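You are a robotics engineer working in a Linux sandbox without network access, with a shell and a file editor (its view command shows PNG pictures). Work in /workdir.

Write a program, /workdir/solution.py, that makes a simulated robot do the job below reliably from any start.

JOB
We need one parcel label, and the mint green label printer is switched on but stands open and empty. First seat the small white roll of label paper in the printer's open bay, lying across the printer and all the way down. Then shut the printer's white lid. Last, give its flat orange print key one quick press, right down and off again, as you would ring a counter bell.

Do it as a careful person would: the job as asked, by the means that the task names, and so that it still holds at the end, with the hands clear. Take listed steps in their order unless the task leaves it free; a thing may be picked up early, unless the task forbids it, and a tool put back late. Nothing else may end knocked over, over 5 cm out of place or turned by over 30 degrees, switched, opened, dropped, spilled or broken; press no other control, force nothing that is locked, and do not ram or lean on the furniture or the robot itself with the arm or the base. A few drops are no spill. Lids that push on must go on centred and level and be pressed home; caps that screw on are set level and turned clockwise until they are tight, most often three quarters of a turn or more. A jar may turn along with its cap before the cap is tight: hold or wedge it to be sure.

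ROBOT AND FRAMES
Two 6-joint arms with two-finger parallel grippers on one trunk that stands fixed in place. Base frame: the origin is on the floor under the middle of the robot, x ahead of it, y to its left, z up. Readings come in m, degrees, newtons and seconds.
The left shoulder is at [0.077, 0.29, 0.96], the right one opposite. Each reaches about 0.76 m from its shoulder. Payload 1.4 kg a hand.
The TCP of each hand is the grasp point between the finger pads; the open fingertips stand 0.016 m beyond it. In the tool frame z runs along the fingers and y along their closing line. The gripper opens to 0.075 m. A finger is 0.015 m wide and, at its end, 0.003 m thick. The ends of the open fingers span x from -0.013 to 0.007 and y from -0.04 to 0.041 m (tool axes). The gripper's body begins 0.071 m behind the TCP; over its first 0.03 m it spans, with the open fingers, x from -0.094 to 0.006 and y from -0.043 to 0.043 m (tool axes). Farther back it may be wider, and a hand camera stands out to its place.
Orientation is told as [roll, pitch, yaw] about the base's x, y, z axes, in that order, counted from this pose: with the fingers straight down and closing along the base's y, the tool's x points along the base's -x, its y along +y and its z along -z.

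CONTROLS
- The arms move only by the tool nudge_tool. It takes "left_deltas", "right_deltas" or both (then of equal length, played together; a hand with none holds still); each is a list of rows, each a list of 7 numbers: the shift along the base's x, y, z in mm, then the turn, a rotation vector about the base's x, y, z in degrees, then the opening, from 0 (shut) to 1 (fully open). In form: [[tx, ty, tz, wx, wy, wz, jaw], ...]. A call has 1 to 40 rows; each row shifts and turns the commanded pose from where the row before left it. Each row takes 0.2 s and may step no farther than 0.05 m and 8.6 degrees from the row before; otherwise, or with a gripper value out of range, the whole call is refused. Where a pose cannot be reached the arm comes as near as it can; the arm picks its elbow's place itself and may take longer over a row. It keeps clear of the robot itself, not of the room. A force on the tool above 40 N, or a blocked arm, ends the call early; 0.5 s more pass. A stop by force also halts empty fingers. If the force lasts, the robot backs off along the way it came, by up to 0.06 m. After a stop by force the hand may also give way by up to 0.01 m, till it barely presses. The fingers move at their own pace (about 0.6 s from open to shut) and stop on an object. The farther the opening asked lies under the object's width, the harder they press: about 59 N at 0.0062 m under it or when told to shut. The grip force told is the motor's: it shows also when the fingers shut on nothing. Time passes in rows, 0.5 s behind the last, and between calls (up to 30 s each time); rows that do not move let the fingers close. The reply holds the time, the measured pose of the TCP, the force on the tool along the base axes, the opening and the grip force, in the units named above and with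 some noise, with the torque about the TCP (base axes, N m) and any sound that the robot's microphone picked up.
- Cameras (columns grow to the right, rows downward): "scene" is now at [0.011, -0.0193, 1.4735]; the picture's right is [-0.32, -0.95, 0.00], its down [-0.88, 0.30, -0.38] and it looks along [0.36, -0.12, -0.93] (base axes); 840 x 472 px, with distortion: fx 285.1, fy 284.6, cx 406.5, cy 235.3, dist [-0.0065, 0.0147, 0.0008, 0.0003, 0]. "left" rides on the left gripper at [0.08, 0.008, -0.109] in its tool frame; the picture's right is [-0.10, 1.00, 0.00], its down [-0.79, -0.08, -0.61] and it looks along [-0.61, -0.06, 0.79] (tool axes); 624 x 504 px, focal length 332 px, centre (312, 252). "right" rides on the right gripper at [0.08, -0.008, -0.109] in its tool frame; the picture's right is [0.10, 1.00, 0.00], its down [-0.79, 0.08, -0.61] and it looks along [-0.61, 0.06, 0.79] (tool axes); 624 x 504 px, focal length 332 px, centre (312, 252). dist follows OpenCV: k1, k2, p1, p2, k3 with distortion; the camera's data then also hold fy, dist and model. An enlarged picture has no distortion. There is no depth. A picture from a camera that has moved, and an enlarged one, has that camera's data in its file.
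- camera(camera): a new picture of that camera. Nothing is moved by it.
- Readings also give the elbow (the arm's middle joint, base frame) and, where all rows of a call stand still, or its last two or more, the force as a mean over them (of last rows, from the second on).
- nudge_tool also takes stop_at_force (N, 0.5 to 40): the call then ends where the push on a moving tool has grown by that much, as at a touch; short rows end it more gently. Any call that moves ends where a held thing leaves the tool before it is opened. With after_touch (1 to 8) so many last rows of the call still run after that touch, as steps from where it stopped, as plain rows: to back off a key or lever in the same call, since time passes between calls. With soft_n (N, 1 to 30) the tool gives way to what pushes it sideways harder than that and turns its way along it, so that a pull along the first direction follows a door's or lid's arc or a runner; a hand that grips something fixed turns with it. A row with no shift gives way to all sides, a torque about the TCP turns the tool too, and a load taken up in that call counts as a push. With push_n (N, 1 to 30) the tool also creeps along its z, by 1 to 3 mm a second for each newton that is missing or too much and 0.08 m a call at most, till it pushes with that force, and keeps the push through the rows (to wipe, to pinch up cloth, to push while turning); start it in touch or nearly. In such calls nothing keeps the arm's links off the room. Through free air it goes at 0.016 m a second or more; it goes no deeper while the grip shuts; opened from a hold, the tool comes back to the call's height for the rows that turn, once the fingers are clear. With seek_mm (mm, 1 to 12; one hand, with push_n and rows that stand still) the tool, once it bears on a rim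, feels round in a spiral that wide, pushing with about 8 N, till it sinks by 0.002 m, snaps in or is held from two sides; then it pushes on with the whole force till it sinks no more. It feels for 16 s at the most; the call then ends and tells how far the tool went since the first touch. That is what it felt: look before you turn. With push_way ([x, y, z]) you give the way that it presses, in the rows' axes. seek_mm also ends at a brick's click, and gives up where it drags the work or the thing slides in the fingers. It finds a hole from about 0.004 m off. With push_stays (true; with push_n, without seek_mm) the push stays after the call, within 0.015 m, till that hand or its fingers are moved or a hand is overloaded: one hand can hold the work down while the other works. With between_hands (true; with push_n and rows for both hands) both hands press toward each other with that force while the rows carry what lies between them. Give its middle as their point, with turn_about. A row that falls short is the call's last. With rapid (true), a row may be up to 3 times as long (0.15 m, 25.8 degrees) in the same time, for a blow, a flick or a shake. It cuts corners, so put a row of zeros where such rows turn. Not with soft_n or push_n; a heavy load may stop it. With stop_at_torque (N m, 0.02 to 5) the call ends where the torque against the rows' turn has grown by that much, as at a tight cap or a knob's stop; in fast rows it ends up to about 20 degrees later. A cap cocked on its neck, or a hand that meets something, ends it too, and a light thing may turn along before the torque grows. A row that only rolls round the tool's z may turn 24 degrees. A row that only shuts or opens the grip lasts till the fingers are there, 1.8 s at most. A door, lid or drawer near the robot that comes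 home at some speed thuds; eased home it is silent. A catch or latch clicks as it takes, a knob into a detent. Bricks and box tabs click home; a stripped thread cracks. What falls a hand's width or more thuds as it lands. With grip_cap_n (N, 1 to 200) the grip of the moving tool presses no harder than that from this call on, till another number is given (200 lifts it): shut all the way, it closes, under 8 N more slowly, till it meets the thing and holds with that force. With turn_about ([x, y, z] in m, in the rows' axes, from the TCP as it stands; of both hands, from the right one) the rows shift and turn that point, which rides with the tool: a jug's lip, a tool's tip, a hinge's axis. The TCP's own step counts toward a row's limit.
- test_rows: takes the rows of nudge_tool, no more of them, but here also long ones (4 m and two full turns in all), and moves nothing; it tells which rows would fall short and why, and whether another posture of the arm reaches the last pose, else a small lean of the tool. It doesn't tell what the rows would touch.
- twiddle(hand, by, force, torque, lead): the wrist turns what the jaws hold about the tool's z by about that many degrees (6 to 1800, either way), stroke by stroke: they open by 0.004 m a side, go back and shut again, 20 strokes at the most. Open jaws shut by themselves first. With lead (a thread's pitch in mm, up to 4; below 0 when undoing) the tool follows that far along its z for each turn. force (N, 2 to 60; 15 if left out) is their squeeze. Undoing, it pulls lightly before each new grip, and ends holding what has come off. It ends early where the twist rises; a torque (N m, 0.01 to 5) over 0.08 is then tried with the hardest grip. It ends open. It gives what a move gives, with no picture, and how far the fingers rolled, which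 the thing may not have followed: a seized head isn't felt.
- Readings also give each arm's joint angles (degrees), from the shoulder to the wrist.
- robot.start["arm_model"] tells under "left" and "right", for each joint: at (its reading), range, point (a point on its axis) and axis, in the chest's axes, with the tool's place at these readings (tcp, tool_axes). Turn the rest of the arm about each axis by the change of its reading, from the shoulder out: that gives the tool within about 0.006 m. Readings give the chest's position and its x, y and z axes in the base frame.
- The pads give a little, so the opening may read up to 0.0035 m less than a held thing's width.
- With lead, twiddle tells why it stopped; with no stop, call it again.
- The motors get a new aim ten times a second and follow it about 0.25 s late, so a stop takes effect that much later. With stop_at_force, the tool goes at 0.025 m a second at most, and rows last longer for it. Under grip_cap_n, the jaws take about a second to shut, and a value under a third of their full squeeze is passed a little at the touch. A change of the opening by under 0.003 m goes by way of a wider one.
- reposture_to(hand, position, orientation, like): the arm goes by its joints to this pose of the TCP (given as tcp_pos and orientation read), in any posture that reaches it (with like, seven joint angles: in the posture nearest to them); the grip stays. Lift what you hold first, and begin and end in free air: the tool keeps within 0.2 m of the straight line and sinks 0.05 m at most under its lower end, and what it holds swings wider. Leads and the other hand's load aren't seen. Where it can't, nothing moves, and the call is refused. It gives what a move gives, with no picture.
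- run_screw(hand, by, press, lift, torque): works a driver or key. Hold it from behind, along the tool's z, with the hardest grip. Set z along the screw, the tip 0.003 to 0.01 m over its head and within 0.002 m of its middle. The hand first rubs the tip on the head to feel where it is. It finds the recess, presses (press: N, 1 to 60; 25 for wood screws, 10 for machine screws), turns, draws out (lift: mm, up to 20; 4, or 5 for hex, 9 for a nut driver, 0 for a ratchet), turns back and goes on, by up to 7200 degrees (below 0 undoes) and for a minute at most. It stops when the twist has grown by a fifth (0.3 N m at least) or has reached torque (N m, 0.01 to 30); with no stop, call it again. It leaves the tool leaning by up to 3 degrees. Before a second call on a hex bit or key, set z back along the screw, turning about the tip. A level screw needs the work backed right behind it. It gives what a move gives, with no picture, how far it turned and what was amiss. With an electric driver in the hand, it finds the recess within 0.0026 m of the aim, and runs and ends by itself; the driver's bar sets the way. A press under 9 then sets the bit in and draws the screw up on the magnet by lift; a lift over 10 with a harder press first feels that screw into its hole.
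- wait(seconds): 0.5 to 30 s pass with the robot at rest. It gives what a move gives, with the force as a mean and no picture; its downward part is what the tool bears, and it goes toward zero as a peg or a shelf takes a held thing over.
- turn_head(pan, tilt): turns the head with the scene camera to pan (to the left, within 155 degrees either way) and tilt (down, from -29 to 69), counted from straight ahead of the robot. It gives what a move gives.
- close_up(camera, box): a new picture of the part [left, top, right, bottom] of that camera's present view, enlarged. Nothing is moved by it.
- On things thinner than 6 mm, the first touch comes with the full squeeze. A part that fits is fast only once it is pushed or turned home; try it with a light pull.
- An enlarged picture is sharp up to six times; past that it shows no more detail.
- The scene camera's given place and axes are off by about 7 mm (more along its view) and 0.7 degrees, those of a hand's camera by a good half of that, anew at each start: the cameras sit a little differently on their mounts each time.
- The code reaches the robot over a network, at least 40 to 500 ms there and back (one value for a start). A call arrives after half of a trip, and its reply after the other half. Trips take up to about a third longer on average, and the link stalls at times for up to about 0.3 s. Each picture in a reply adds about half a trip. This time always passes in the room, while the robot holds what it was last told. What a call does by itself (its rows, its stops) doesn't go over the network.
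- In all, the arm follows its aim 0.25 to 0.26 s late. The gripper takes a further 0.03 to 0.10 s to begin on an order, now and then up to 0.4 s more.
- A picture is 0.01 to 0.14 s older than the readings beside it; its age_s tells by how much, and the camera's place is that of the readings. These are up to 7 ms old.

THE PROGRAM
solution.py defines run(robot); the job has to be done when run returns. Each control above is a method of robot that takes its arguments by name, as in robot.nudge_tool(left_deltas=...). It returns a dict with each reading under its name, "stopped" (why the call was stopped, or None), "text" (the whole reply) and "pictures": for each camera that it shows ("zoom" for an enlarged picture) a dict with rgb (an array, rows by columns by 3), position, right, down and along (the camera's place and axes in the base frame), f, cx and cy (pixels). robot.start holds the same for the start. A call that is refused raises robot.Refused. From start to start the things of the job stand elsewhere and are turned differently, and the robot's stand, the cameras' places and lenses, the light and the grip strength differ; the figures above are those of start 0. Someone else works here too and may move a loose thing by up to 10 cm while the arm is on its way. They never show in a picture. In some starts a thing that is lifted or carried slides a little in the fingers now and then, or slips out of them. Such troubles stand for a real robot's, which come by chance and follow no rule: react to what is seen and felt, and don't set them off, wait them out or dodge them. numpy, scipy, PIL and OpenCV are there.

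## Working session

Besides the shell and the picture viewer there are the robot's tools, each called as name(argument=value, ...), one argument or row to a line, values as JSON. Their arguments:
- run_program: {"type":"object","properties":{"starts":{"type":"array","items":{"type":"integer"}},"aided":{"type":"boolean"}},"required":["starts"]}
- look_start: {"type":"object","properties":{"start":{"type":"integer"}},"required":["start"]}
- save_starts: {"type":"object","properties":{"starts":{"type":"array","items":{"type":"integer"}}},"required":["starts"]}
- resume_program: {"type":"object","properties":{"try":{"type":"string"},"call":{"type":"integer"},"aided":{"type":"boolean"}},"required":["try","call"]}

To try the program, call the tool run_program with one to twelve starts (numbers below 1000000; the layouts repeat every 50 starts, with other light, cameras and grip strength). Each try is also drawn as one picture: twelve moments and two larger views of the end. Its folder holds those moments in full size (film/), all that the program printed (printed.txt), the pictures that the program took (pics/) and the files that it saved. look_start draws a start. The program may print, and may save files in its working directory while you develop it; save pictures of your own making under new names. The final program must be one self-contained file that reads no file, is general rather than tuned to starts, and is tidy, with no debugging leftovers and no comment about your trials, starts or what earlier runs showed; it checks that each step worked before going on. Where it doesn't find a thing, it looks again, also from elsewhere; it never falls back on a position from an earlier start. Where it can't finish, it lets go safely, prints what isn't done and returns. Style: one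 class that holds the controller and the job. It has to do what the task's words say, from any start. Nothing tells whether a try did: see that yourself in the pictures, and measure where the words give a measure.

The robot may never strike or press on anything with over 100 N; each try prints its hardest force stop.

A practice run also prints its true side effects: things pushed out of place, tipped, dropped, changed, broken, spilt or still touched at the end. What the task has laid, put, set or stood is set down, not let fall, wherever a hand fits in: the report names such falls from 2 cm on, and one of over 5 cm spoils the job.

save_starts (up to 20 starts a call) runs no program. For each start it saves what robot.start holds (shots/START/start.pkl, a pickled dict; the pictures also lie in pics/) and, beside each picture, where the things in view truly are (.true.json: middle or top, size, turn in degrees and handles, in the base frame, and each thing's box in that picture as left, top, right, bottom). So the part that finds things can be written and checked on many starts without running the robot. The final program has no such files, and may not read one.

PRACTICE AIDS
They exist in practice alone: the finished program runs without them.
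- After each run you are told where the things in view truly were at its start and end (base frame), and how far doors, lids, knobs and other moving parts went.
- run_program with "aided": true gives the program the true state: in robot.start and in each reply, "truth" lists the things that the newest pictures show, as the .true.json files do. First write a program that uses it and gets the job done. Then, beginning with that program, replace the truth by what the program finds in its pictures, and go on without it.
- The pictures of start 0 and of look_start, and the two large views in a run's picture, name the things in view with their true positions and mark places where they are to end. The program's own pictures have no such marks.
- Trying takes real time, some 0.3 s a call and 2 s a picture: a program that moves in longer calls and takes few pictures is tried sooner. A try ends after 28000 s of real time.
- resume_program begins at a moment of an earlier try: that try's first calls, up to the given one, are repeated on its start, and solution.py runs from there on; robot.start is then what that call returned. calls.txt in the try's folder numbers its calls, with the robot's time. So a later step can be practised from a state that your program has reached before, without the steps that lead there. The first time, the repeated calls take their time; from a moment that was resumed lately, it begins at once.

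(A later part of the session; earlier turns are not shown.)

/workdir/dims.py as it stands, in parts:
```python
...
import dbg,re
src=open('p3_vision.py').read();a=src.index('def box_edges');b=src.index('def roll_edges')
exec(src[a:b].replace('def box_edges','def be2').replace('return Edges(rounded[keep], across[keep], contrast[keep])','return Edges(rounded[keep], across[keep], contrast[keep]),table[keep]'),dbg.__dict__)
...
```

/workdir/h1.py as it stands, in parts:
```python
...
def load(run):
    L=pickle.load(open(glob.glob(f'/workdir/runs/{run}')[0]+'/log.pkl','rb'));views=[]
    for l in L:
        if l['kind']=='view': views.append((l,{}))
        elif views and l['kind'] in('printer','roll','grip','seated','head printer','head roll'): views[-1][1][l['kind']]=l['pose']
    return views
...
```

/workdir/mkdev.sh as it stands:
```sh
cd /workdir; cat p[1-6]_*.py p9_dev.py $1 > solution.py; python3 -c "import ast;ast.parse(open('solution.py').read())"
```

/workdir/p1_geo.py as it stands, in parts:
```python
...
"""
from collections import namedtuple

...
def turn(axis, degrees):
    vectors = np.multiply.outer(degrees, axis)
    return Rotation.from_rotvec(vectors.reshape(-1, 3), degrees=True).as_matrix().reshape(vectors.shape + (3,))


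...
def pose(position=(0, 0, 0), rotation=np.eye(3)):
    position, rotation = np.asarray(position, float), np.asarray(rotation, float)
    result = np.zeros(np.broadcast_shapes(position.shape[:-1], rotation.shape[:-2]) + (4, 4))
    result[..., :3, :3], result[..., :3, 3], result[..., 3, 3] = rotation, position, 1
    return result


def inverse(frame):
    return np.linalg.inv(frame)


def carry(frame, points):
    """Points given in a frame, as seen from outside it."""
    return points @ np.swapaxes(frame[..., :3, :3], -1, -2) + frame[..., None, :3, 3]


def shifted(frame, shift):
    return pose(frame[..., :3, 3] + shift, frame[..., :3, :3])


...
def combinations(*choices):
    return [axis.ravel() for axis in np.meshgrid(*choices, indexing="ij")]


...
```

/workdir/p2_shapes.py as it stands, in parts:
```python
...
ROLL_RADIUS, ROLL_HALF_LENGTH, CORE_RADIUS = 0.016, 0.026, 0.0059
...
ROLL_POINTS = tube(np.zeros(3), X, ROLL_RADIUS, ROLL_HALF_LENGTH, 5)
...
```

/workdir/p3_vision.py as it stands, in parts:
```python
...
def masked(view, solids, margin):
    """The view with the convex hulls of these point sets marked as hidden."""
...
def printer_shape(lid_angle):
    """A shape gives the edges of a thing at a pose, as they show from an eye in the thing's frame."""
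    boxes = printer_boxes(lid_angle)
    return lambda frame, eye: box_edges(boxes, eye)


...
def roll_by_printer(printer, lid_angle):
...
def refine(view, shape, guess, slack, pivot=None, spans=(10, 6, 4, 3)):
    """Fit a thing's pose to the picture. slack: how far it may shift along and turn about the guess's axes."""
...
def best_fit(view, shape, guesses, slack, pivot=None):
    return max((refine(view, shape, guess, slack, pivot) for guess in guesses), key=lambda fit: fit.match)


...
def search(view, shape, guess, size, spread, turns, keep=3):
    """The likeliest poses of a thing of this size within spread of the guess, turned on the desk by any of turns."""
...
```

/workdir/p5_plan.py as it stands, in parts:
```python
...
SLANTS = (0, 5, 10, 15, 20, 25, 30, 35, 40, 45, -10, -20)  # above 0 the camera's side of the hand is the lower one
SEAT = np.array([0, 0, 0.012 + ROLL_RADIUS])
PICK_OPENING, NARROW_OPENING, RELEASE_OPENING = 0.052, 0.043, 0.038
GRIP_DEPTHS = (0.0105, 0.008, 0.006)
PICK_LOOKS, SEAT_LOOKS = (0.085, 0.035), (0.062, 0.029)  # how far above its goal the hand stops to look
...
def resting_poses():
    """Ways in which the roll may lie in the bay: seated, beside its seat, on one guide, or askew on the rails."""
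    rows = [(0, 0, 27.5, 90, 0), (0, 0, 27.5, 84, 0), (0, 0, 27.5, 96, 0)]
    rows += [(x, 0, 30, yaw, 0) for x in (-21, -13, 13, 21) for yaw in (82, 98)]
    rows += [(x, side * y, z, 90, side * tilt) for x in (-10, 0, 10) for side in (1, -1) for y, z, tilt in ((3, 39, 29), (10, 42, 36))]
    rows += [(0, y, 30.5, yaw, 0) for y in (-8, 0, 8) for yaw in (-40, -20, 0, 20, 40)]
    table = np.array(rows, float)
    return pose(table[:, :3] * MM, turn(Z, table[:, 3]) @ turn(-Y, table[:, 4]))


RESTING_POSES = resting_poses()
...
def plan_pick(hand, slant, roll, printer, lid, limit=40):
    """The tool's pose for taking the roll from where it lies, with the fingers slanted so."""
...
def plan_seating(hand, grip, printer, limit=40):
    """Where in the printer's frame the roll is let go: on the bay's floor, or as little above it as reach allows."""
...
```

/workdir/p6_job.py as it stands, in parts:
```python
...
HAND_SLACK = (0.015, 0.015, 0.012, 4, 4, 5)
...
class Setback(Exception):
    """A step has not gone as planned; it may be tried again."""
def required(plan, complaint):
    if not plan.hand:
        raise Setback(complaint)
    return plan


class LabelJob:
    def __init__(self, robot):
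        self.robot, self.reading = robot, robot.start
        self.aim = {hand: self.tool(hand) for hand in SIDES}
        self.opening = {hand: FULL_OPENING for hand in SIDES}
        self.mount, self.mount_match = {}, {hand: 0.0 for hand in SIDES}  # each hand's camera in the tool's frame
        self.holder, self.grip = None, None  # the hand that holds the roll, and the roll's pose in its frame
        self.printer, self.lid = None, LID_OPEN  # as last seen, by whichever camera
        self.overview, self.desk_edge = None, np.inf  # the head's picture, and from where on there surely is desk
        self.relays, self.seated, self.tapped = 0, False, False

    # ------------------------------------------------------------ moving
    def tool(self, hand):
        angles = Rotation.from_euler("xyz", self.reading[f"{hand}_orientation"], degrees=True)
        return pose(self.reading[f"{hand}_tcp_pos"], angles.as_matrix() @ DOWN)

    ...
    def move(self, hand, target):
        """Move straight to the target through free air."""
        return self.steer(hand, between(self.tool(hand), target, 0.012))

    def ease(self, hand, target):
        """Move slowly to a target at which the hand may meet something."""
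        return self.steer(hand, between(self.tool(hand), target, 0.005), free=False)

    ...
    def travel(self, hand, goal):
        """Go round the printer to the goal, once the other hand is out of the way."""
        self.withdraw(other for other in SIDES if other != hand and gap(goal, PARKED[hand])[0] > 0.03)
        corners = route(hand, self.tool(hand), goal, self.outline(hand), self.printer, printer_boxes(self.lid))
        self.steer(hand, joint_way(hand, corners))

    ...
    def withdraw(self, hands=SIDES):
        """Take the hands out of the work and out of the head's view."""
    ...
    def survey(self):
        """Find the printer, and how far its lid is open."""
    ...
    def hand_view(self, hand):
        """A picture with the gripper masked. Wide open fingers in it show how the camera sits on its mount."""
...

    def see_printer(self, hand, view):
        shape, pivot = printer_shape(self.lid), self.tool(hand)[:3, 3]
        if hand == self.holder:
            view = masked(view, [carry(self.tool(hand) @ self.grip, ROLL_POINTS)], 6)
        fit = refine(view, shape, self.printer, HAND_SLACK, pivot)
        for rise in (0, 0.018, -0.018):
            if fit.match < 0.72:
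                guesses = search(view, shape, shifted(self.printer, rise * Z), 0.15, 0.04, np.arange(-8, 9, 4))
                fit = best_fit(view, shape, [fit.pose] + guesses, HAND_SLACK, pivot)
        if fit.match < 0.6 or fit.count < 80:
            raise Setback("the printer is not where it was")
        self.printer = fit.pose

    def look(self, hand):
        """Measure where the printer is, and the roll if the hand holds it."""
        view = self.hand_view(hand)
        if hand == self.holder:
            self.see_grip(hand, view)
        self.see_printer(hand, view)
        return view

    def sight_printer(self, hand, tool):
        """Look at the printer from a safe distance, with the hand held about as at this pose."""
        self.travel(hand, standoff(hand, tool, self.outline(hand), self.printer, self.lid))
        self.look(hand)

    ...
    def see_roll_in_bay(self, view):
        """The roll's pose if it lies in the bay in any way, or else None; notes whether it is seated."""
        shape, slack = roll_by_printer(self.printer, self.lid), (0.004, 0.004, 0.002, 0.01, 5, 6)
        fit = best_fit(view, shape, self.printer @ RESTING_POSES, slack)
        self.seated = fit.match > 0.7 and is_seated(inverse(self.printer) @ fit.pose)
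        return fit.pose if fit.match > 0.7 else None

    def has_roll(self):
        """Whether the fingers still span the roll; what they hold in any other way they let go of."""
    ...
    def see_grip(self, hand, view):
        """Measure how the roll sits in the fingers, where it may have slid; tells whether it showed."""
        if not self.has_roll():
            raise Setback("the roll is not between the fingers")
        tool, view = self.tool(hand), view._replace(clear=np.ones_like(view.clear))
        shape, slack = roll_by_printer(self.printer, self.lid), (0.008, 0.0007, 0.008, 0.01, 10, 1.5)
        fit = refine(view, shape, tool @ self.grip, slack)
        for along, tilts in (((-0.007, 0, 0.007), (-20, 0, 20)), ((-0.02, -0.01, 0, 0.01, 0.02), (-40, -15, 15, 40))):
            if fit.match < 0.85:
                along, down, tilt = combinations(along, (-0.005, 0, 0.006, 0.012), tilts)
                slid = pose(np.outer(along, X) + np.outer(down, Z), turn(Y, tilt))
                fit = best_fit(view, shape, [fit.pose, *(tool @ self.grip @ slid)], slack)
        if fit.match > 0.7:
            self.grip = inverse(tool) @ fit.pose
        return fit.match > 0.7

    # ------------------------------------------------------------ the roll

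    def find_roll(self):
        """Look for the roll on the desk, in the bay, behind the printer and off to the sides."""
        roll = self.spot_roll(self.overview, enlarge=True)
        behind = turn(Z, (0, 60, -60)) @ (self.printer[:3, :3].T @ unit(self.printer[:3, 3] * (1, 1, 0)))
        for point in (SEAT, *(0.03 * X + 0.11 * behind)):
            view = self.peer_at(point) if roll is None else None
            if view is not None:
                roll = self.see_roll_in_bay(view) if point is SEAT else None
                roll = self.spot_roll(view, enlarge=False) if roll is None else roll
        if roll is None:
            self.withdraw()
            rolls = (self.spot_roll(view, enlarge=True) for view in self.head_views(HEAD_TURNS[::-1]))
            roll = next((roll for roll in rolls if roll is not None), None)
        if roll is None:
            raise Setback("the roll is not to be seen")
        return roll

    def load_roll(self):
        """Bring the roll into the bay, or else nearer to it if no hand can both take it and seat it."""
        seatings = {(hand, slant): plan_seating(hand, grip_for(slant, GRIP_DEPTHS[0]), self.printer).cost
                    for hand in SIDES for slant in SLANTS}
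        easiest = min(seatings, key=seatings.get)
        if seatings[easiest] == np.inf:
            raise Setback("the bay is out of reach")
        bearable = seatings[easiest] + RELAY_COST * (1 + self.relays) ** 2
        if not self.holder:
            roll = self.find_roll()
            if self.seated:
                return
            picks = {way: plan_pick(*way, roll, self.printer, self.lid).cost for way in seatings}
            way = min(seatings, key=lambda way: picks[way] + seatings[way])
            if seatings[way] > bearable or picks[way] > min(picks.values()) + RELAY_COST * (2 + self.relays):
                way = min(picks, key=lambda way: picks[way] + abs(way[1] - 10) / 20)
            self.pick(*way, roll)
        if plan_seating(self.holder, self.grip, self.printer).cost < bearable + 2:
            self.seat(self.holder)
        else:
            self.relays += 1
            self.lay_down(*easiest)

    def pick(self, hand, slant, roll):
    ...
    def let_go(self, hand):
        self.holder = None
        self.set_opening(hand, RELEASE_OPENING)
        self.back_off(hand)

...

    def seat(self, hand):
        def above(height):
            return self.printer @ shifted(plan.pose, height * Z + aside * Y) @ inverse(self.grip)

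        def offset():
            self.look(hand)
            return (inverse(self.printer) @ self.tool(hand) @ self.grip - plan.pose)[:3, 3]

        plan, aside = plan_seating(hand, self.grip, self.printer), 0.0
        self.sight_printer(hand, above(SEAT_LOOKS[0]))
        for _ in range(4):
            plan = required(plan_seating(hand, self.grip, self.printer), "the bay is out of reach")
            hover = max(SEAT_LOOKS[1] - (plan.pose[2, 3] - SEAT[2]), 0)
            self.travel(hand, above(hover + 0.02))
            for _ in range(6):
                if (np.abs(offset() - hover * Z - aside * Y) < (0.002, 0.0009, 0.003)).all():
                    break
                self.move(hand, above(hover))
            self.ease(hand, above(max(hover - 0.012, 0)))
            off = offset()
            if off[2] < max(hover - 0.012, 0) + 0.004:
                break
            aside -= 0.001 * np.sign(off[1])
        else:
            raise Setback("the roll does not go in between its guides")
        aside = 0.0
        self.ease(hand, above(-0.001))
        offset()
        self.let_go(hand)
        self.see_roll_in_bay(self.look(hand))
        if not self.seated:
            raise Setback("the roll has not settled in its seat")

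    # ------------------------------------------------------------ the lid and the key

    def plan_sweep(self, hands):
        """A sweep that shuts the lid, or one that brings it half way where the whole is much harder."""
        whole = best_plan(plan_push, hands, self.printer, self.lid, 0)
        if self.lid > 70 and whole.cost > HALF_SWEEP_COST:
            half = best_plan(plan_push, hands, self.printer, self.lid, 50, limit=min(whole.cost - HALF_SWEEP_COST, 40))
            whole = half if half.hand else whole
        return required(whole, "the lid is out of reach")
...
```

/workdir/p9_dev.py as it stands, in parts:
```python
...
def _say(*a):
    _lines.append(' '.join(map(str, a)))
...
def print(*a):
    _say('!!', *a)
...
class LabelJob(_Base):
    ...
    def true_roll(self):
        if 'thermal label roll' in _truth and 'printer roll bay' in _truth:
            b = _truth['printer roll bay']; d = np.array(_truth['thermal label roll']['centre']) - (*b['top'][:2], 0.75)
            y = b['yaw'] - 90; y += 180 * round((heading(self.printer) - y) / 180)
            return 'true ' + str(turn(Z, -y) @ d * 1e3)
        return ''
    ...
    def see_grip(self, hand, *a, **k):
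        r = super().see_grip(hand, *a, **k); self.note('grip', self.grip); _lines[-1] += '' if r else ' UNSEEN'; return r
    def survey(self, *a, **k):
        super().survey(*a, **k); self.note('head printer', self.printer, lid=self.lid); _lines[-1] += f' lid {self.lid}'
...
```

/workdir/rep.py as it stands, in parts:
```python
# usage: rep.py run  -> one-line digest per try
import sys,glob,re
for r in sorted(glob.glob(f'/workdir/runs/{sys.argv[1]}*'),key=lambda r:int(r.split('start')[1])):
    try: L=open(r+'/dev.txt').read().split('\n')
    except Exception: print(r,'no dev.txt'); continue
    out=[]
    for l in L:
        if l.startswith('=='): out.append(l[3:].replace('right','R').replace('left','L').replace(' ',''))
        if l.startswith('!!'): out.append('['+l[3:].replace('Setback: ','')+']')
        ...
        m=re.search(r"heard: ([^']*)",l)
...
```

run_program(
  starts=[1],
  aided=true,
)

```text
start 1: the program ran to its end; ended at 92 s after 73 calls; force stops 0; side effects: none; picture: runs/025_start1/film.png
truly, at the start (base frame, m): thermal label roll middle [0.569, -0.216, 0.766], turned -20.0 degrees; printer roll bay top [0.546, -0.111, 0.762], turned 152.0 degrees; printer roll lid middle [0.521, -0.158, 0.846], turned to 105.0 degrees (shut 0.0, open 105.0); print key middle [0.557, -0.03, 0.813], slid to -0.0 (shut 0.0, open 0.002); printer power switch middle [0.586, -0.062, 0.813], slid to 0.012 (shut 0.0, open 0.012); label printer middle [0.573, -0.06, 0.779], turned 152.0 degrees
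truly, at the end (base frame, m): thermal label roll middle [0.569, -0.216, 0.766], turned -20.0 degrees; printer roll bay top [0.546, -0.111, 0.762], turned 152.0 degrees; printer roll lid middle [0.521, -0.158, 0.846], turned to 105.0 degrees (shut 0.0, open 105.0); print key middle [0.557, -0.03, 0.813], slid to -0.0 (shut 0.0, open 0.002); checked sticker pack middle [0.806, -0.41, 0.777], turned -135.0 degrees; pebble sticker pack middle [0.827, -0.447, 0.783], turned -135.0 degrees; rosy sticker pack middle [0.838, -0.461, 0.789], turned -135.0 degrees; posy sticker pack middle [0.818, -0.404, 0.778], turned -135.0 degrees; rosebud sticker pack middle [0.815, -0.397, 0.777], turned -135.0 degrees; tulip sticker pack middle [0.816, -0.392, 0.776], turned -135.0 degrees; landscape sticker pack middle [0.842, -0.454, 0.788], turned -135.0 degrees; bunny sticker pack middle [0.833, -0.417, 0.784], turned -135.0 degrees; night sticker pack middle [0.813, -0.385, 0.771], turned -135.0 degrees; lilac sticker pack middle [0.811, -0.382, 0.769], turned -135.0 degrees; pond sticker pack middle [0.811, -0.38, 0.769], turned -135.0 degrees; mint-edged sticker pack middle [0.836, -0.402, 0.778], turned -135.0 degrees
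truly, parts that move: printer roll lid turns from 0 (shut) to 105 (open) degrees: 105 at the start, 105 to 105 on the way, 105 at the end; print key slides from 0 (shut) to 2 (open) mm: -0 at the start, -0 to -0 on the way, -0 at the end; printer power switch slides from 0 (shut) to 12 (open) mm: 12 at the start, 12 to 12 on the way, 12 at the end; pen case lid turns from 0 (shut) to 115 (open) degrees: -0 at the start, -0 to -0 on the way, -0 at the end
lead [ 0.04 -0.59  0.73 -0.55 -0.02  0.12]
2  0.4 dq [-0.05 -0.01  0.44 -0.33 -0.03 -0.04] later [ 0.00  0.00  0.00] lead [ 0.09 -0.58  0.70 -0.21  0.01  0.16]
2  0.4 dq [ 0.00  0.15 -0.01  0.55  0.00 -0.00] later [-0.13  0.24 -0.21] lead [ 0.10 -0.60  0.86 -0.56  0.01  0.17]
2  0.4 dq [ 0.06 -0.04  1.05 -0.31  0.03  0.05] later [ 0.12 -0.33  0.11] lead [ 0.14 -0.69  0.55 -0.36  0.03  0.20]
2 -0.4 dq [ 0.07 -0.21 -0.10 -0.28  0.04  0.06] later [ 0.00 -0.05  0.05] lead [ 0.06 -0.48  0.30 -0.12 -0.01  0.14]
2 -0.4 dq [ 0.04 -0.03 -0.14  0.17 -0.03 -0.05] later [ 0.00  0.00  0.00] lead [ 0.02 -0.45  0.04 -0.29  0.02  0.18]
2 -0.4 dq [ 0.04 -0.04 -0.25 -0.01  0.02  0.04] later [ 0.07 -0.43  0.16] lead [ 0.05 -0.48  0.32 -0.45  0.04  0.21]
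2 -0.4 dq [ 0.01 -0.20 -0.03 -0.37  0.06  0.09] later [-0.04  0.09 -0.05] lead [ 0.05 -0.24 -0.14 -0.02 -0.01  0.12]
2 -0.4 dq [ 0.01  0.12 -0.93  0.41 -0.05 -0.07] later [-0.03  0.03  0.00] lead [ 0.07 -0.33  0.36 -0.43  0.06  0.22]
2  2.0 dq [ 0.01  0.00  1.86  0.04 -0.03  0.09] later [ 0.00  0.04 -0.04] lead [ 0.04 -0.33  0.46 -0.42  0.08  0.12]
2 -2.0 dq [ 0.16 -0.01 -2.39  0.31  0.13  0.05] later [ 0.04 -0.04  0.00] lead [-0.11 -0.36  0.89 -0.73 -0.05  0.07]
2  4.0 dq [-0.04  0.21  3.50 -0.10 -0.02 -0.04] later [-0.06  0.21 -0.15] lead [-0.09 -0.51  1.18 -0.47 -0.04  0.09]
2 -4.0 dq [-0.03  0.14 -3.66  0.13  0.04  0.06] later [-0.09  0.13 -0.14] lead [-0.06 -0.55  0.71 -0.46 -0.08  0.03]
3  0.4 dq [-0.05 -0.03  1.02 -0.39 -0.03 -0.04] later [-0.07  0.19 -0.12] lead [-0.03 -0.44 -0.50  0.45 -0.06  0.06]
3  0.4 dq [-0.00  0.13 -0.38  0.84 -0.00 -0.00] later [ 0.02 -0.08  0.06] lead [-0.02 -0.59 -0.05 -0.06 -0.06  0.06]
3  0.4 dq [-0.06 -0.24  0.09  0.45 -0.03 -0.05] later [ 0.06 -0.14  0.09] lead [-0.04 -0.41  0.00 -0.19 -0.06  0.05]
3 -0.4 dq [ 0.08  0.04 -0.02 -0.63  0.15  0.07] later [ 0.04 -0.13  0.09] lead [-0.13 -0.49  0.15 -0.06 -0.16  0.06]
3 -0.4 dq [-0.15 -0.07 -0.30  0.07 -0.13 -0.04] later [ 0.03 -0.03 -0.00] lead [-0.08 -0.45  0.48 -0.52 -0.19  0.02]
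3 -0.4 dq [-0.03  0.07 -0.38 -0.10 -0.02 -0.02] later [ 0.02 -0.02 -0.10] lead [-0.08 -0.55  0.87 -0.72 -0.19  0.02]
3 -0.4 dq [ 0.08 -0.18  0.40 -0.41 -0.01 -0.02] later [ 0.05 -0.13  0.08] lead [-0.07 -0.42  0.61 -0.79 -0.18  0.03]
3  2.0 dq [ 0.01  0.04  0.07  0.98 -0.09  0.01] later [-0.05  0.08 -0.03] lead [-0.09 -0.41  0.46  0.26 -0.09  0.01]
3 -2.0 dq [ 0.08 -0.05  0.42 -1.67 -0.01 -0.02] later [ 0.06  0.18 -0.04] lead [-0.09 -0.43 -0.14 -0.03  0.01  0.01]
```

```bash
cd /workdir; cat runs/025_start1/printed.txt | head -20; python3 - <<'E'
import pickle,numpy as np
np.set_printoptions(precision=2,suppress=True,linewidth=200,floatmode='fixed',sign=' ')
L=pickle.load(open('runs/025_start1/log.pkl','rb'))
for l in L[:26]:
    r=l['reading'];print(np.array(r['right_joint angles']),np.array(r['right_tcp_pos'])*1e3,np.array(r['right_orientation']),r['right_elbow'])
E
```

```text
base [-20.20  39.20  51.00  54.80  89.70  -0.40] [-20.20  39.13  51.02  54.76  89.77  -0.33]
1  0.5 dq [ 0.01  0.21 -0.02 -0.40 -0.05 -0.07] later [-0.01  0.04 -0.03] lead [ 0.19  1.17 -1.04  0.66  0.28  0.40]
1  0.5 dq [ 0.03  0.79 -0.23  0.13  0.02  0.02] later [ 0.03 -0.09  0.07] lead [ 0.16  0.85 -0.72  0.47  0.20  0.30]
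1  0.5 dq [-0.02  0.64 -0.21  0.08 -0.01 -0.02] later [ 0.02 -0.07  0.06] lead [ 0.18  0.70 -0.43  0.33  0.21  0.31]
1  0.5 dq [-0.10  0.38 -0.32  0.13 -0.15 -0.08] later [-0.04  0.09 -0.05] lead [ 0.28  0.85 -0.21  0.25  0.37  0.40]
1 -0.5 dq [ 0.12 -0.02 -0.03  0.15  0.11  0.01] later [ 0.00  0.00  0.00] lead [ 0.16  0.37 -0.18  0.10  0.26  0.39]
1 -0.5 dq [-0.03  0.01 -0.37  0.36  0.04  0.06] later [-0.04  0.09 -0.05] lead [ 0.19 -0.10  0.10 -0.20  0.22  0.33]
1 -0.5 dq [ 0.02  0.00  0.19 -0.09 -0.04 -0.07] later [ 0.02 -0.07  0.06] lead [ 0.18 -0.62 -0.02 -0.17  0.26  0.40]
1 -0.5 dq [ 0.03 -0.39  0.36 -0.27  0.01  0.03] later [-0.01  0.04 -0.03] lead [ 0.15 -0.72 -0.41  0.13  0.25  0.37]
1 -0.5 dq [ 0.05 -0.44 -0.04 -0.03  0.02  0.04] later [-0.01  0.02 -0.01] lead [ 0.10 -0.77 -0.39  0.17  0.28  0.41]
1 -0.5 dq [ 0.03 -0.63 -0.09  0.12  0.29  0.27] later [ 0.04 -0.14  0.10] lead [ 0.08 -0.68 -0.17 -0.05  0.00  0.15]
1  2.0 dq [-0.02  0.22  0.29 -0.41 -0.11 -0.02] later [ 0.33 -0.08  0.16] lead [ 0.08  0.77 -0.37  0.20  0.10  0.15]
1 -2.0 dq [ 0.03 -0.30 -0.88  0.48  0.06 -0.06] later [-0.03  0.08 -0.04] lead [ 0.06 -0.89  0.43 -0.24 -0.01  0.13]
2  0.4 dq [-0.06 -0.30  0.85 -0.25 -0.03 -0.05] later [ 0.13 -0.39  0.26] lead [ 0.04 -0.73  0.38 -0.25 -0.02  0.12]
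2  0.4 dq [ 0.04 -0.17  0.07  0.31  0.02  0.03] later [ 0.03 -0.02 -0.00] lead [ 0.04 -0.59  0.73 -0.55 -0.02  0.12]
2  0.4 dq [-0.05 -0.01  0.44 -0.33 -0.03 -0.04] later [ 0.00  0.00  0.00] lead [ 0.09 -0.58  0.70 -0.21  0.01  0.16]
2  0.4 dq [ 0.00  0.15 -0.01  0.55  0.00 -0.00] later [-0.13  0.24 -0.21] lead [ 0.10 -0.60  0.86 -0.56  0.01  0.17]
2  0.4 dq [ 0.06 -0.04  1.05 -0.31  0.03  0.05] later [ 0.12 -0.33  0.11] lead [ 0.14 -0.69  0.55 -0.36  0.03  0.20]
2 -0.4 dq [ 0.07 -0.21 -0.10 -0.28  0.04  0.06] later [ 0.00 -0.05  0.05] lead [ 0.06 -0.48  0.30 -0.12 -0.01  0.14]
2 -0.4 dq [ 0.04 -0.03 -0.14  0.17 -0.03 -0.05] later [ 0.00  0.00  0.00] lead [ 0.02 -0.45  0.04 -0.29  0.02  0.18]
[-20.30  38.90   0.00  51.40  54.80  89.70  -0.40] [ 559.70 -484.20 1002.00] [  0.00 -34.90 -19.80] [0.2343, -0.3629, 1.1671]
[-20.20  39.30   0.00  51.10  54.30  89.70  -0.40] [ 562.90 -484.40 1001.20] [  0.00 -35.30 -19.70] [0.2376, -0.3668, 1.1659]
[-20.20  40.10   0.00  50.90  54.40  89.70  -0.40] [ 563.60 -484.40  995.10] [  0.00 -34.60 -19.70] [0.235, -0.3685, 1.1595]
[-20.20  40.80   0.00  50.50  54.60  89.70  -0.40] [ 564.20 -484.90  990.70] [  0.00 -34.10 -19.80] [0.2387, -0.3656, 1.1594]
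[-20.30  41.10   0.00  50.20  54.70  89.70  -0.40] [ 564.60 -485.60  989.10] [  0.10 -33.90 -19.80] [0.2442, -0.3674, 1.1575]
[-20.20  41.20   0.00  50.10  54.90  89.70  -0.40] [ 564.30 -484.70  989.10] [  0.00 -33.80 -19.70] [0.2442, -0.3674, 1.1575]
[-20.20  41.10   0.00  49.80  55.20  89.70  -0.40] [ 563.90 -484.90  990.60] [  0.00 -33.80 -19.80] [0.2442, -0.3674, 1.1575]
[-20.20  41.10   0.00  50.10  55.10  89.70  -0.40] [ 563.70 -484.60  989.50] [  0.00 -33.70 -19.70] [0.2442, -0.3674, 1.1575]
[-20.10  40.80   0.00  50.30  54.90  89.80  -0.40] [ 563.60 -484.30  991.50] [  0.00 -34.00 -19.70] [0.2428, -0.3647, 1.1598]
[-20.10  40.40   0.00  50.20  55.00  89.80  -0.40] [ 563.70 -483.90  995.60] [  0.00 -34.50 -19.70] [0.2383, -0.3684, 1.16]
[-20.10  39.60   0.00  50.30  55.00  90.00  -0.10] [ 563.00 -483.90 1001.60] [ -0.10 -35.10 -19.90] [0.2376, -0.3658, 1.1603]
[-20.10  39.90   0.00  50.40  54.70  89.90  -0.10] [ 563.90 -484.20  998.90] [  0.00 -35.00 -19.90] [0.2385, -0.3659, 1.1621]
[-20.00  39.90   0.00  49.70  55.20  90.00  -0.10] [ 564.20 -484.10 1003.40] [ -0.10 -35.30 -19.80] [0.2396, -0.3617, 1.1656]
[-20.10  39.70   0.00  50.20  55.10  89.90  -0.20] [ 562.40 -484.10 1001.30] [ -0.10 -35.00 -19.90] [0.2397, -0.3647, 1.1631]
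[-20.00  39.60   0.00  50.10  55.50  90.00  -0.10] [ 561.50 -482.80 1002.60] [ -0.10 -34.80 -19.90] [0.2382, -0.3653, 1.1634]
[-20.10  39.60   0.00  50.40  55.30  90.00  -0.20] [ 561.40 -483.50 1000.50] [ -0.10 -34.70 -19.90] [0.2392, -0.3632, 1.1636]
[-20.10  39.60   0.00  50.70  55.60  89.90  -0.20] [ 559.50 -482.80  998.20] [ -0.10 -34.00 -19.90] [0.2392, -0.3632, 1.1636]
[-20.10  39.60   0.00  51.70  55.30  90.00  -0.10] [ 557.90 -481.80  992.90] [ -0.10 -33.40 -19.90] [0.2392, -0.3632, 1.1636]
[-20.10  39.50   0.00  51.30  55.10  90.00  -0.20] [ 559.60 -482.70  996.60] [ -0.10 -34.10 -19.90] [0.2361, -0.3641, 1.1635]
[-20.00  39.40   0.00  51.20  55.30  90.00  -0.10] [ 559.50 -482.10  997.60] [ -0.10 -34.10 -19.80] [0.2361, -0.3641, 1.1635]
[-20.00  39.50   0.00  50.80  55.40  90.00  -0.10] [ 560.30 -482.00  999.50] [ -0.10 -34.40 -19.80] [0.2361, -0.3641, 1.1635]
[-20.00  39.40   0.00  50.30  55.20  90.00  -0.10] [ 562.00 -483.30 1003.80] [ -0.10 -35.20 -19.90] [0.2361, -0.3641, 1.1635]
[-20.00  39.30   0.00  49.60  55.40  90.00  -0.10] [ 563.00 -483.50 1007.50] [ -0.10 -35.60 -19.80] [0.2361, -0.3641, 1.1635]
[-20.00  39.30   0.00  51.50  55.50  89.90  -0.10] [ 557.80 -481.60  996.30] [  0.00 -33.70 -19.90] [0.2361, -0.3641, 1.1635]
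[-19.90  39.40   0.00  49.00  55.90  90.10  -0.10] [ 563.50 -482.30 1010.10] [ -0.10 -35.80 -19.80] [0.2361, -0.3641, 1.1635]
[-19.90  39.60   0.00  52.60  55.60  90.10   0.00] [ 554.50 -479.50  987.40] [ -0.10 -32.20 -19.80] [0.2394, -0.3649, 1.1631]
```

```bash
cd /workdir; python3 - <<'E'
s=open('p3_vision.py').read()
s=s.replace("""    return max((refine(view, shape, guess, slack, pivot) for guess in guesses), key=lambda fit: fit.match)
""","""    fits = (refine(view, shape, guess, slack, pivot) for guess in guesses)
    return max(fits, key=lambda fit: fit.match * fit.count)
""")
open('p3_vision.py','w').write(s)
s=open('p5_plan.py').read()
s=s.replace("""    rows = [(0, 0, 27.5, 90, 0), (0, 0, 27.5, 84, 0), (0, 0, 27.5, 96, 0)]
""","""    rows = [(0, 0, 28, yaw, 0) for yaw in (90, 84, 96)]
""")
s=s.replace("""    rows += [(x, side * y, z, 90, side * tilt) for x in (-10, 0, 10) for side in (1, -1) for y, z, tilt in ((3, 39, 29), (10, 42, 36))]
""","""    rows += [(x, side * y, z, 90, side * tilt) for x in (-10, 0, 10) for side in (1, -1)
             for y, z, tilt in ((3, 39, 29), (10, 42, 36))]
""")
s=s.replace("SEAT = np.array([0, 0, 0.012 + ROLL_RADIUS])\n","SEAT = np.array([0, 0, 0.012 + ROLL_RADIUS])\nENTRY = 0.017  # how far above its seat the roll is well in between the guides\n")
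open('p5_plan.py','w').write(s)
s=open('p6_job.py').read()
a=s.index("    def see_printer(");b=s.index("    def sight_printer(")
s=s[:a]+'''    def see_printer(self, hand, view):
        shape, pivot = printer_shape(self.lid), self.tool(hand)[:3, 3]
        roll = self.tool(hand) @ self.grip if hand == self.holder else self.printer @ RESTING_POSES[0]
        view = masked(view, [carry(roll, ROLL_POINTS)], 6)
        fit = refine(view, shape, self.printer, HAND_SLACK, pivot)
        for rise in (0, 0.018, -0.018):
            if fit.match < 0.68:
                guesses = search(view, shape, shifted(self.printer, rise * Z), 0.15, 0.04, np.arange(-8, 9, 4))
                fit = best_fit(view, shape, [fit.pose] + guesses, HAND_SLACK, pivot)
        self.in_sight = fit.match > 0.55 and fit.count > 80
        if not self.in_sight:
            raise Setback("the printer is not where it was")
        self.printer = fit.pose

    def look(self, hand):
        """Measure where the printer is, and the roll if the hand holds it."""
        view = self.hand_view(hand)
        self.see_printer(hand, view)
        if hand == self.holder:
            self.see_grip(hand, view)
        return view

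'''+s[b:]
a=s.index("        shape, slack = roll_by_printer(self.printer, self.lid), (0.008");b=s.index("    # ------------------------------------------------------------ the roll")
s=s[:a]+'''        shape = roll_by_printer(self.printer, self.lid)
        fit = refine(view, shape, tool @ self.grip, (0.003, 0.0007, 0.003, 0.01, 4, 1.5))
        for along, tilts in (((-0.007, 0, 0.007), (-20, 0, 20)), ((-0.02, -0.01, 0, 0.01, 0.02), (-40, -15, 15, 40))):
            if fit.match < 0.8:
                along, down, tilt = combinations(along, (-0.005, 0, 0.006, 0.012), tilts)
                slid = pose(np.outer(along, X) + np.outer(down, Z), turn(Y, tilt))
                other = best_fit(view, shape, [fit.pose, *(tool @ self.grip @ slid)], (0.008, 0.0007, 0.008, 0.01, 10, 1.5))
                fit = other if other.count > 1.15 * fit.count and other.match > fit.match else fit
        if fit.match > 0.7:
            self.grip = inverse(tool) @ fit.pose
        return fit.match > 0.7

'''+s[b:]
a=s.index("    def seat(self");b=s.index("    # ------------------------------------------------------------ the lid and")
s=s[:a]+'''    def seat(self, hand):
        def above(height):
            return self.printer @ shifted(plan.pose, height * Z + aside * Y) @ inverse(self.grip)

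        def offset():
            self.look(hand)
            return (inverse(self.printer) @ self.tool(hand) @ self.grip - plan.pose)[:3, 3]

        plan, aside = required(plan_seating(hand, self.grip, self.printer), "the bay is out of reach"), 0.0
        self.sight_printer(hand, above(SEAT_LOOKS[0]))
        plan = required(plan_seating(hand, self.grip, self.printer), "the bay is out of reach")
        hover, entry = np.maximum(np.array([SEAT_LOOKS[1], ENTRY]) - (plan.pose[2, 3] - SEAT[2]), 0)
        self.travel(hand, above(hover + 0.02))
        for _ in range(4):
            if (np.abs(offset() - hover * Z) < (0.003, 0.0015, 0.004)).all():
                break
            self.move(hand, above(hover))
        for deeper in np.arange(6) * 0.001:  # a roll that rests on a guide slides off it toward the middle
            self.ease(hand, above(entry - deeper))
            off = offset()
            if off[2] < entry + 0.004 and abs(off[1]) < (0.0045 if entry else 0.002):
                break
            aside -= np.clip(0.5 * off[1], -0.002, 0.002)
        else:
            self.move(hand, above(hover + 0.02))
            raise Setback("the roll does not go in between its guides")
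        aside = 0.0
        for deeper in (0.001, 0.004) if entry else ():
            self.ease(hand, above(-deeper))
            if offset()[2] < 0.005:
                break
        self.let_go(hand)
        self.see_roll_in_bay(self.look(hand))
        if not self.seated:
            raise Setback("the roll has not settled in its seat")

'''+s[b:]
s=s.replace("""        self.withdraw()
        self.survey()
        for _, step""","""        if not (self.has_roll() and self.in_sight):
            self.withdraw()
            self.survey()
        for _, step""")
s=s.replace("""        self.relays, self.seated, self.tapped = 0, False, False
""","""        self.tries, self.relays = Counter(), 0  # how often the roll was gone for in each way, and laid down
        self.in_sight = self.seated = self.tapped = False
""")
s=s.replace("""            picks = {way: plan_pick(*way, roll, self.printer, self.lid).cost for way in seatings}
""","""            picks = {way: plan_pick(*way, roll, self.printer, self.lid).cost + self.tries[way] ** 2 / 2 for way in seatings}
""")
s=s.replace("""            self.pick(*way, roll)
""","""            self.tries[way] += 1
            self.pick(*way, roll)
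""")
open('p6_job.py','w').write(s)
s=open('p1_geo.py').read()
s=s.replace("from collections import namedtuple","from collections import Counter, namedtuple")
open('p1_geo.py','w').write(s)
s=open('p9_dev.py').read()
s=s.replace("""        if hand == self.holder:
            r = inverse(f) @ self.tool(hand) @ self.grip; _say('    ROLL', r[:3, 3] * 1e3, np.degrees(r[[0, 2], 0]), self.true_roll())
        else: _lines""","""        if hand != self.holder: _lines""")
s=s.replace("""_lines[-1] += '' if r else ' UNSEEN'; return r""","""_lines[-1] += '' if r else ' UNSEEN'
        f = inverse(self.printer) @ self.tool(hand) @ self.grip; _say('    ROLL', f[:3, 3] * 1e3, np.degrees(f[[0, 2], 0]), self.true_roll()); return r""")
open('p9_dev.py','w').write(s)
E
sh mkdev.sh
```

```text
(no output)
```

run_program(
  starts=[0,2,3,5,13,22],
  aided=true,
)

```text
start 0: the program ran to its end; ended at 194 s after 98 calls; force stops 0; side effects: none; picture: runs/026_start0/film.png
truly, at the start (base frame, m): thermal label roll middle [0.458, -0.218, 0.766], turned 41.0 degrees; printer roll bay top [0.546, 0.029, 0.762], turned 129.0 degrees; printer roll lid middle [0.505, -0.004, 0.846], turned to 105.0 degrees (shut 0.0, open 105.0); print key middle [0.589, 0.099, 0.813], slid to -0.0 (shut 0.0, open 0.002); printer power switch middle [0.602, 0.058, 0.813], slid to 0.012 (shut 0.0, open 0.012); label printer middle [0.592, 0.065, 0.779], turned 129.0 degrees
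truly, at the end (base frame, m): printer roll bay top [0.546, 0.029, 0.762], turned 128.0 degrees; printer roll lid middle [0.545, 0.028, 0.802], turned to -0.0 degrees (shut 0.0, open 105.0); print key middle [0.589, 0.099, 0.814], slid to -0.0 (shut 0.0, open 0.002)
truly, parts that move: printer roll lid turns from 0 (shut) to 105 (open) degrees: 105 at the start, -0 to 105 on the way, -0 at the end; print key slides from 0 (shut) to 2 (open) mm: -0 at the start, -0 to -0 on the way, -0 at the end; printer power switch slides from 0 (shut) to 12 (open) mm: 12 at the start, 12 to 12 on the way, 12 at the end; wax warmer switch slides from 0 (shut) to 12 (open) mm: 0 at the start, 0 to 0 on the way, 0 at the end

start 2: the program ran to its end; ended at 204 s after 96 calls; force stops 0; side effects: none; picture: runs/026_start2/film.png
truly, at the start (base frame, m): thermal label roll middle [0.566, -0.119, 0.766], turned 143.0 degrees; printer roll bay top [0.53, 0.044, 0.762], turned 107.0 degrees; printer roll lid middle [0.48, 0.028, 0.846], turned to 105.0 degrees (shut 0.0, open 105.0); print key middle [0.596, 0.093, 0.813], slid to -0.0 (shut 0.0, open 0.002); printer power switch middle [0.593, 0.05, 0.813], slid to 0.012 (shut 0.0, open 0.012); label printer middle [0.586, 0.061, 0.779], turned 107.0 degrees
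truly, at the end (base frame, m): printer roll bay top [0.53, 0.044, 0.762], turned 107.0 degrees; printer roll lid middle [0.529, 0.043, 0.802], turned to -0.0 degrees (shut 0.0, open 105.0); print key middle [0.596, 0.093, 0.814], slid to -0.0 (shut 0.0, open 0.002)
truly, parts that move: printer roll lid turns from 0 (shut) to 105 (open) degrees: 105 at the start, 0 to 105 on the way, -0 at the end; print key slides from 0 (shut) to 2 (open) mm: -0 at the start, -0 to -0 on the way, -0 at the end; printer power switch slides from 0 (shut) to 12 (open) mm: 12 at the start, 12 to 12 on the way, 12 at the end

start 3: the program ran to its end; ended at 132 s after 65 calls; force stops 0; side effects: none; picture: runs/026_start3/film.png
truly, at the start (base frame, m): thermal label roll middle [0.598, -0.131, 0.766], turned 145.0 degrees; printer roll bay top [0.53, 0.095, 0.762], turned 26.0 degrees; printer roll lid middle [0.507, 0.143, 0.846], turned to 105.0 degrees (shut 0.0, open 105.0); print key middle [0.589, 0.037, 0.813], slid to -0.0 (shut 0.0, open 0.002); printer power switch middle [0.546, 0.034, 0.813], slid to 0.012 (shut 0.0, open 0.012); label printer middle [0.556, 0.042, 0.779], turned 26.0 degrees
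truly, at the end (base frame, m): printer roll bay top [0.53, 0.095, 0.762], turned 26.0 degrees; printer roll lid middle [0.529, 0.096, 0.802], turned to -0.0 degrees (shut 0.0, open 105.0); print key middle [0.588, 0.038, 0.814], slid to -0.0 (shut 0.0, open 0.002)
truly, parts that move: printer roll lid turns from 0 (shut) to 105 (open) degrees: 105 at the start, -0 to 105 on the way, -0 at the end; print key slides from 0 (shut) to 2 (open) mm: -0 at the start, -0 to -0 on the way, -0 at the end; printer power switch slides from 0 (shut) to 12 (open) mm: 12 at the start, 12 to 12 on the way, 12 at the end

start 5: the program ran to its end; ended at 163 s after 67 calls; force stops 0; side effects: none; picture: runs/026_start5/film.png
truly, at the start (base frame, m): thermal label roll middle [0.548, -0.271, 0.766], turned 86.0 degrees; printer roll bay top [0.615, -0.003, 0.762], turned 6.0 degrees; printer roll lid middle [0.61, 0.049, 0.846], turned to 105.0 degrees (shut 0.0, open 105.0); print key middle [0.65, -0.077, 0.813], slid to -0.0 (shut 0.0, open 0.002); printer power switch middle [0.609, -0.066, 0.813], slid to 0.012 (shut 0.0, open 0.012); label printer middle [0.621, -0.061, 0.779], turned 6.0 degrees
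truly, at the end (base frame, m): thermal label roll middle [0.615, 0.0, 0.778], turned 6.0 degrees; printer roll bay top [0.615, -0.003, 0.762], turned 6.0 degrees; printer roll lid middle [0.615, -0.002, 0.802], turned to -0.0 degrees (shut 0.0, open 105.0); print key middle [0.65, -0.077, 0.814], slid to -0.0 (shut 0.0, open 0.002)
truly, parts that move: printer roll lid turns from 0 (shut) to 105 (open) degrees: 105 at the start, -0 to 105 on the way, -0 at the end; print key slides from 0 (shut) to 2 (open) mm: -0 at the start, -0 to -0 on the way, -0 at the end; printer power switch slides from 0 (shut) to 12 (open) mm: 12 at the start, 12 to 12 on the way, 12 at the end; wax warmer switch slides from 0 (shut) to 12 (open) mm: 0 at the start, 0 to 0 on the way, 0 at the end

start 13: the program ran to its end; ended at 165 s after 69 calls; force stops 0; side effects: none; picture: runs/026_start13/film.png
truly, at the start (base frame, m): thermal label roll middle [0.601, -0.145, 0.766], turned 99.0 degrees; printer roll bay top [0.624, 0.032, 0.762], turned -145.0 degrees; printer roll lid middle [0.655, -0.012, 0.846], turned to 105.0 degrees (shut 0.0, open 105.0); print key middle [0.557, 0.079, 0.813], slid to -0.0 (shut 0.0, open 0.002); printer power switch middle [0.599, 0.089, 0.813], slid to 0.012 (shut 0.0, open 0.012); label printer middle [0.591, 0.08, 0.779], turned -145.0 degrees
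truly, at the end (base frame, m): printer roll bay top [0.608, 0.02, 0.762], turned -146.0 degrees; printer roll lid middle [0.609, 0.019, 0.802], turned to -0.0 degrees (shut 0.0, open 105.0); print key middle [0.542, 0.068, 0.814], slid to -0.0 (shut 0.0, open 0.002)
truly, parts that move: printer roll lid turns from 0 (shut) to 105 (open) degrees: 105 at the start, -0 to 105 on the way, -0 at the end; print key slides from 0 (shut) to 2 (open) mm: -0 at the start, -0 to -0 on the way, -0 at the end; printer power switch slides from 0 (shut) to 12 (open) mm: 12 at the start, 12 to 12 on the way, 12 at the end; wax warmer switch slides from 0 (shut) to 12 (open) mm: 0 at the start, 0 to 0 on the way, 0 at the end

start 22: the program ran to its end; ended at 233 s after 81 calls; force stops 0; side effects: none; picture: runs/026_start22/film.png
truly, at the start (base frame, m): thermal label roll middle [0.545, -0.282, 0.766], turned 159.0 degrees; printer roll bay top [0.559, -0.033, 0.762], turned 140.0 degrees; printer roll lid middle [0.525, -0.073, 0.846], turned to 105.0 degrees (shut 0.0, open 105.0); print key middle [0.586, 0.044, 0.813], slid to -0.0 (shut 0.0, open 0.002); printer power switch middle [0.607, 0.007, 0.813], slid to 0.012 (shut 0.0, open 0.012); label printer middle [0.596, 0.012, 0.779], turned 140.0 degrees
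truly, at the end (base frame, m): thermal label roll middle [0.537, -0.3, 0.766], turned 178.0 degrees; printer roll bay top [0.559, -0.033, 0.762], turned 140.0 degrees; printer roll lid middle [0.525, -0.073, 0.846], turned to 105.0 degrees (shut 0.0, open 105.0); print key middle [0.586, 0.044, 0.813], slid to -0.0 (shut 0.0, open 0.002)
truly, parts that move: printer roll lid turns from 0 (shut) to 105 (open) degrees: 105 at the start, 105 to 105 on the way, 105 at the end; print key slides from 0 (shut) to 2 (open) mm: -0 at the start, -0 to -0 on the way, -0 at the end; printer power switch slides from 0 (shut) to 12 (open) mm: 12 at the start, 12 to 12 on the way, 12 at the end
```

```bash
cd /workdir; python3 rep.py 026 | cut -c1-900
```

```text
0 t194.0 pickR10 lay_downL25 pickL25 seatL BAY [ 0.5 0.6 28. ] [-2.9 -0.6] True true [ 0.8 -0.6 28. ] shut_lid <click> tap_key <click> peer_at INK 0.0444
2 t204.2 pickR10 lay_downL30 [there is no place to lay the roll.] lay_downL30 pickL35 seatL BAY [ 1.9 0.3 28.4] [-0.4 0. ] True true [ 2.2 0.4 28. ] shut_lid <click> tap_key <click> peer_at INK 0.0068
3 t132.3 pickR35 seatR BAY [-2.6 1. 28.3] [-0.2 0.1] True true [-2.3 2.2 28. ] shut_lid <click> tap_key <click> peer_at INK 0.0184
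5 t162.8 pickR40 seatR BAY [-2.8 -0.1 28.5] [0.2 0.4] True true [-3. 0.3 28. ] shut_lid <click> tap_key <click> peer_at INK 0.0252
13 t165.2 pickR45 seatR [the printer is not where it was.] peer_at BAY [ 2.3 -2.4 29.4] [-0.2 -0.8] True true [ 1.9 -2.5 28. ] shut_lid <click> tap_key <click> peer_at INK 0.0637
22 t232.9 pickR10 lay_downL35 [there is no place to lay the roll.] lay_downL35 [there is no place to lay the roll.] lay_downL35 [there is no place to lay the roll.] lay_downL35 [there is no place to lay the roll.] lay_downL35 [there is no place to lay the roll.] lay_downL35 [there is no place to lay the roll.] lay_downL35 [there is no place to lay the roll.] lay_downL35 [there is no place to lay the roll.] lay_downL35 [there is no place to lay the roll.] lay_downL35 [there is no place to lay the roll.] lay_downL35 [there is no place to lay the roll.] lay_downL35 [there is no place to lay the roll.] lay_downL35 [there is no place to lay the roll.] lay_downL35 [there is no place to lay the roll.] lay_downL35 [there is no place to lay the roll.] lay_downL35 [there is no place to lay the roll.] lay_downL35 [there is no place to lay the roll.] lay_downL35 [there is no place to lay the roll.] 
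```

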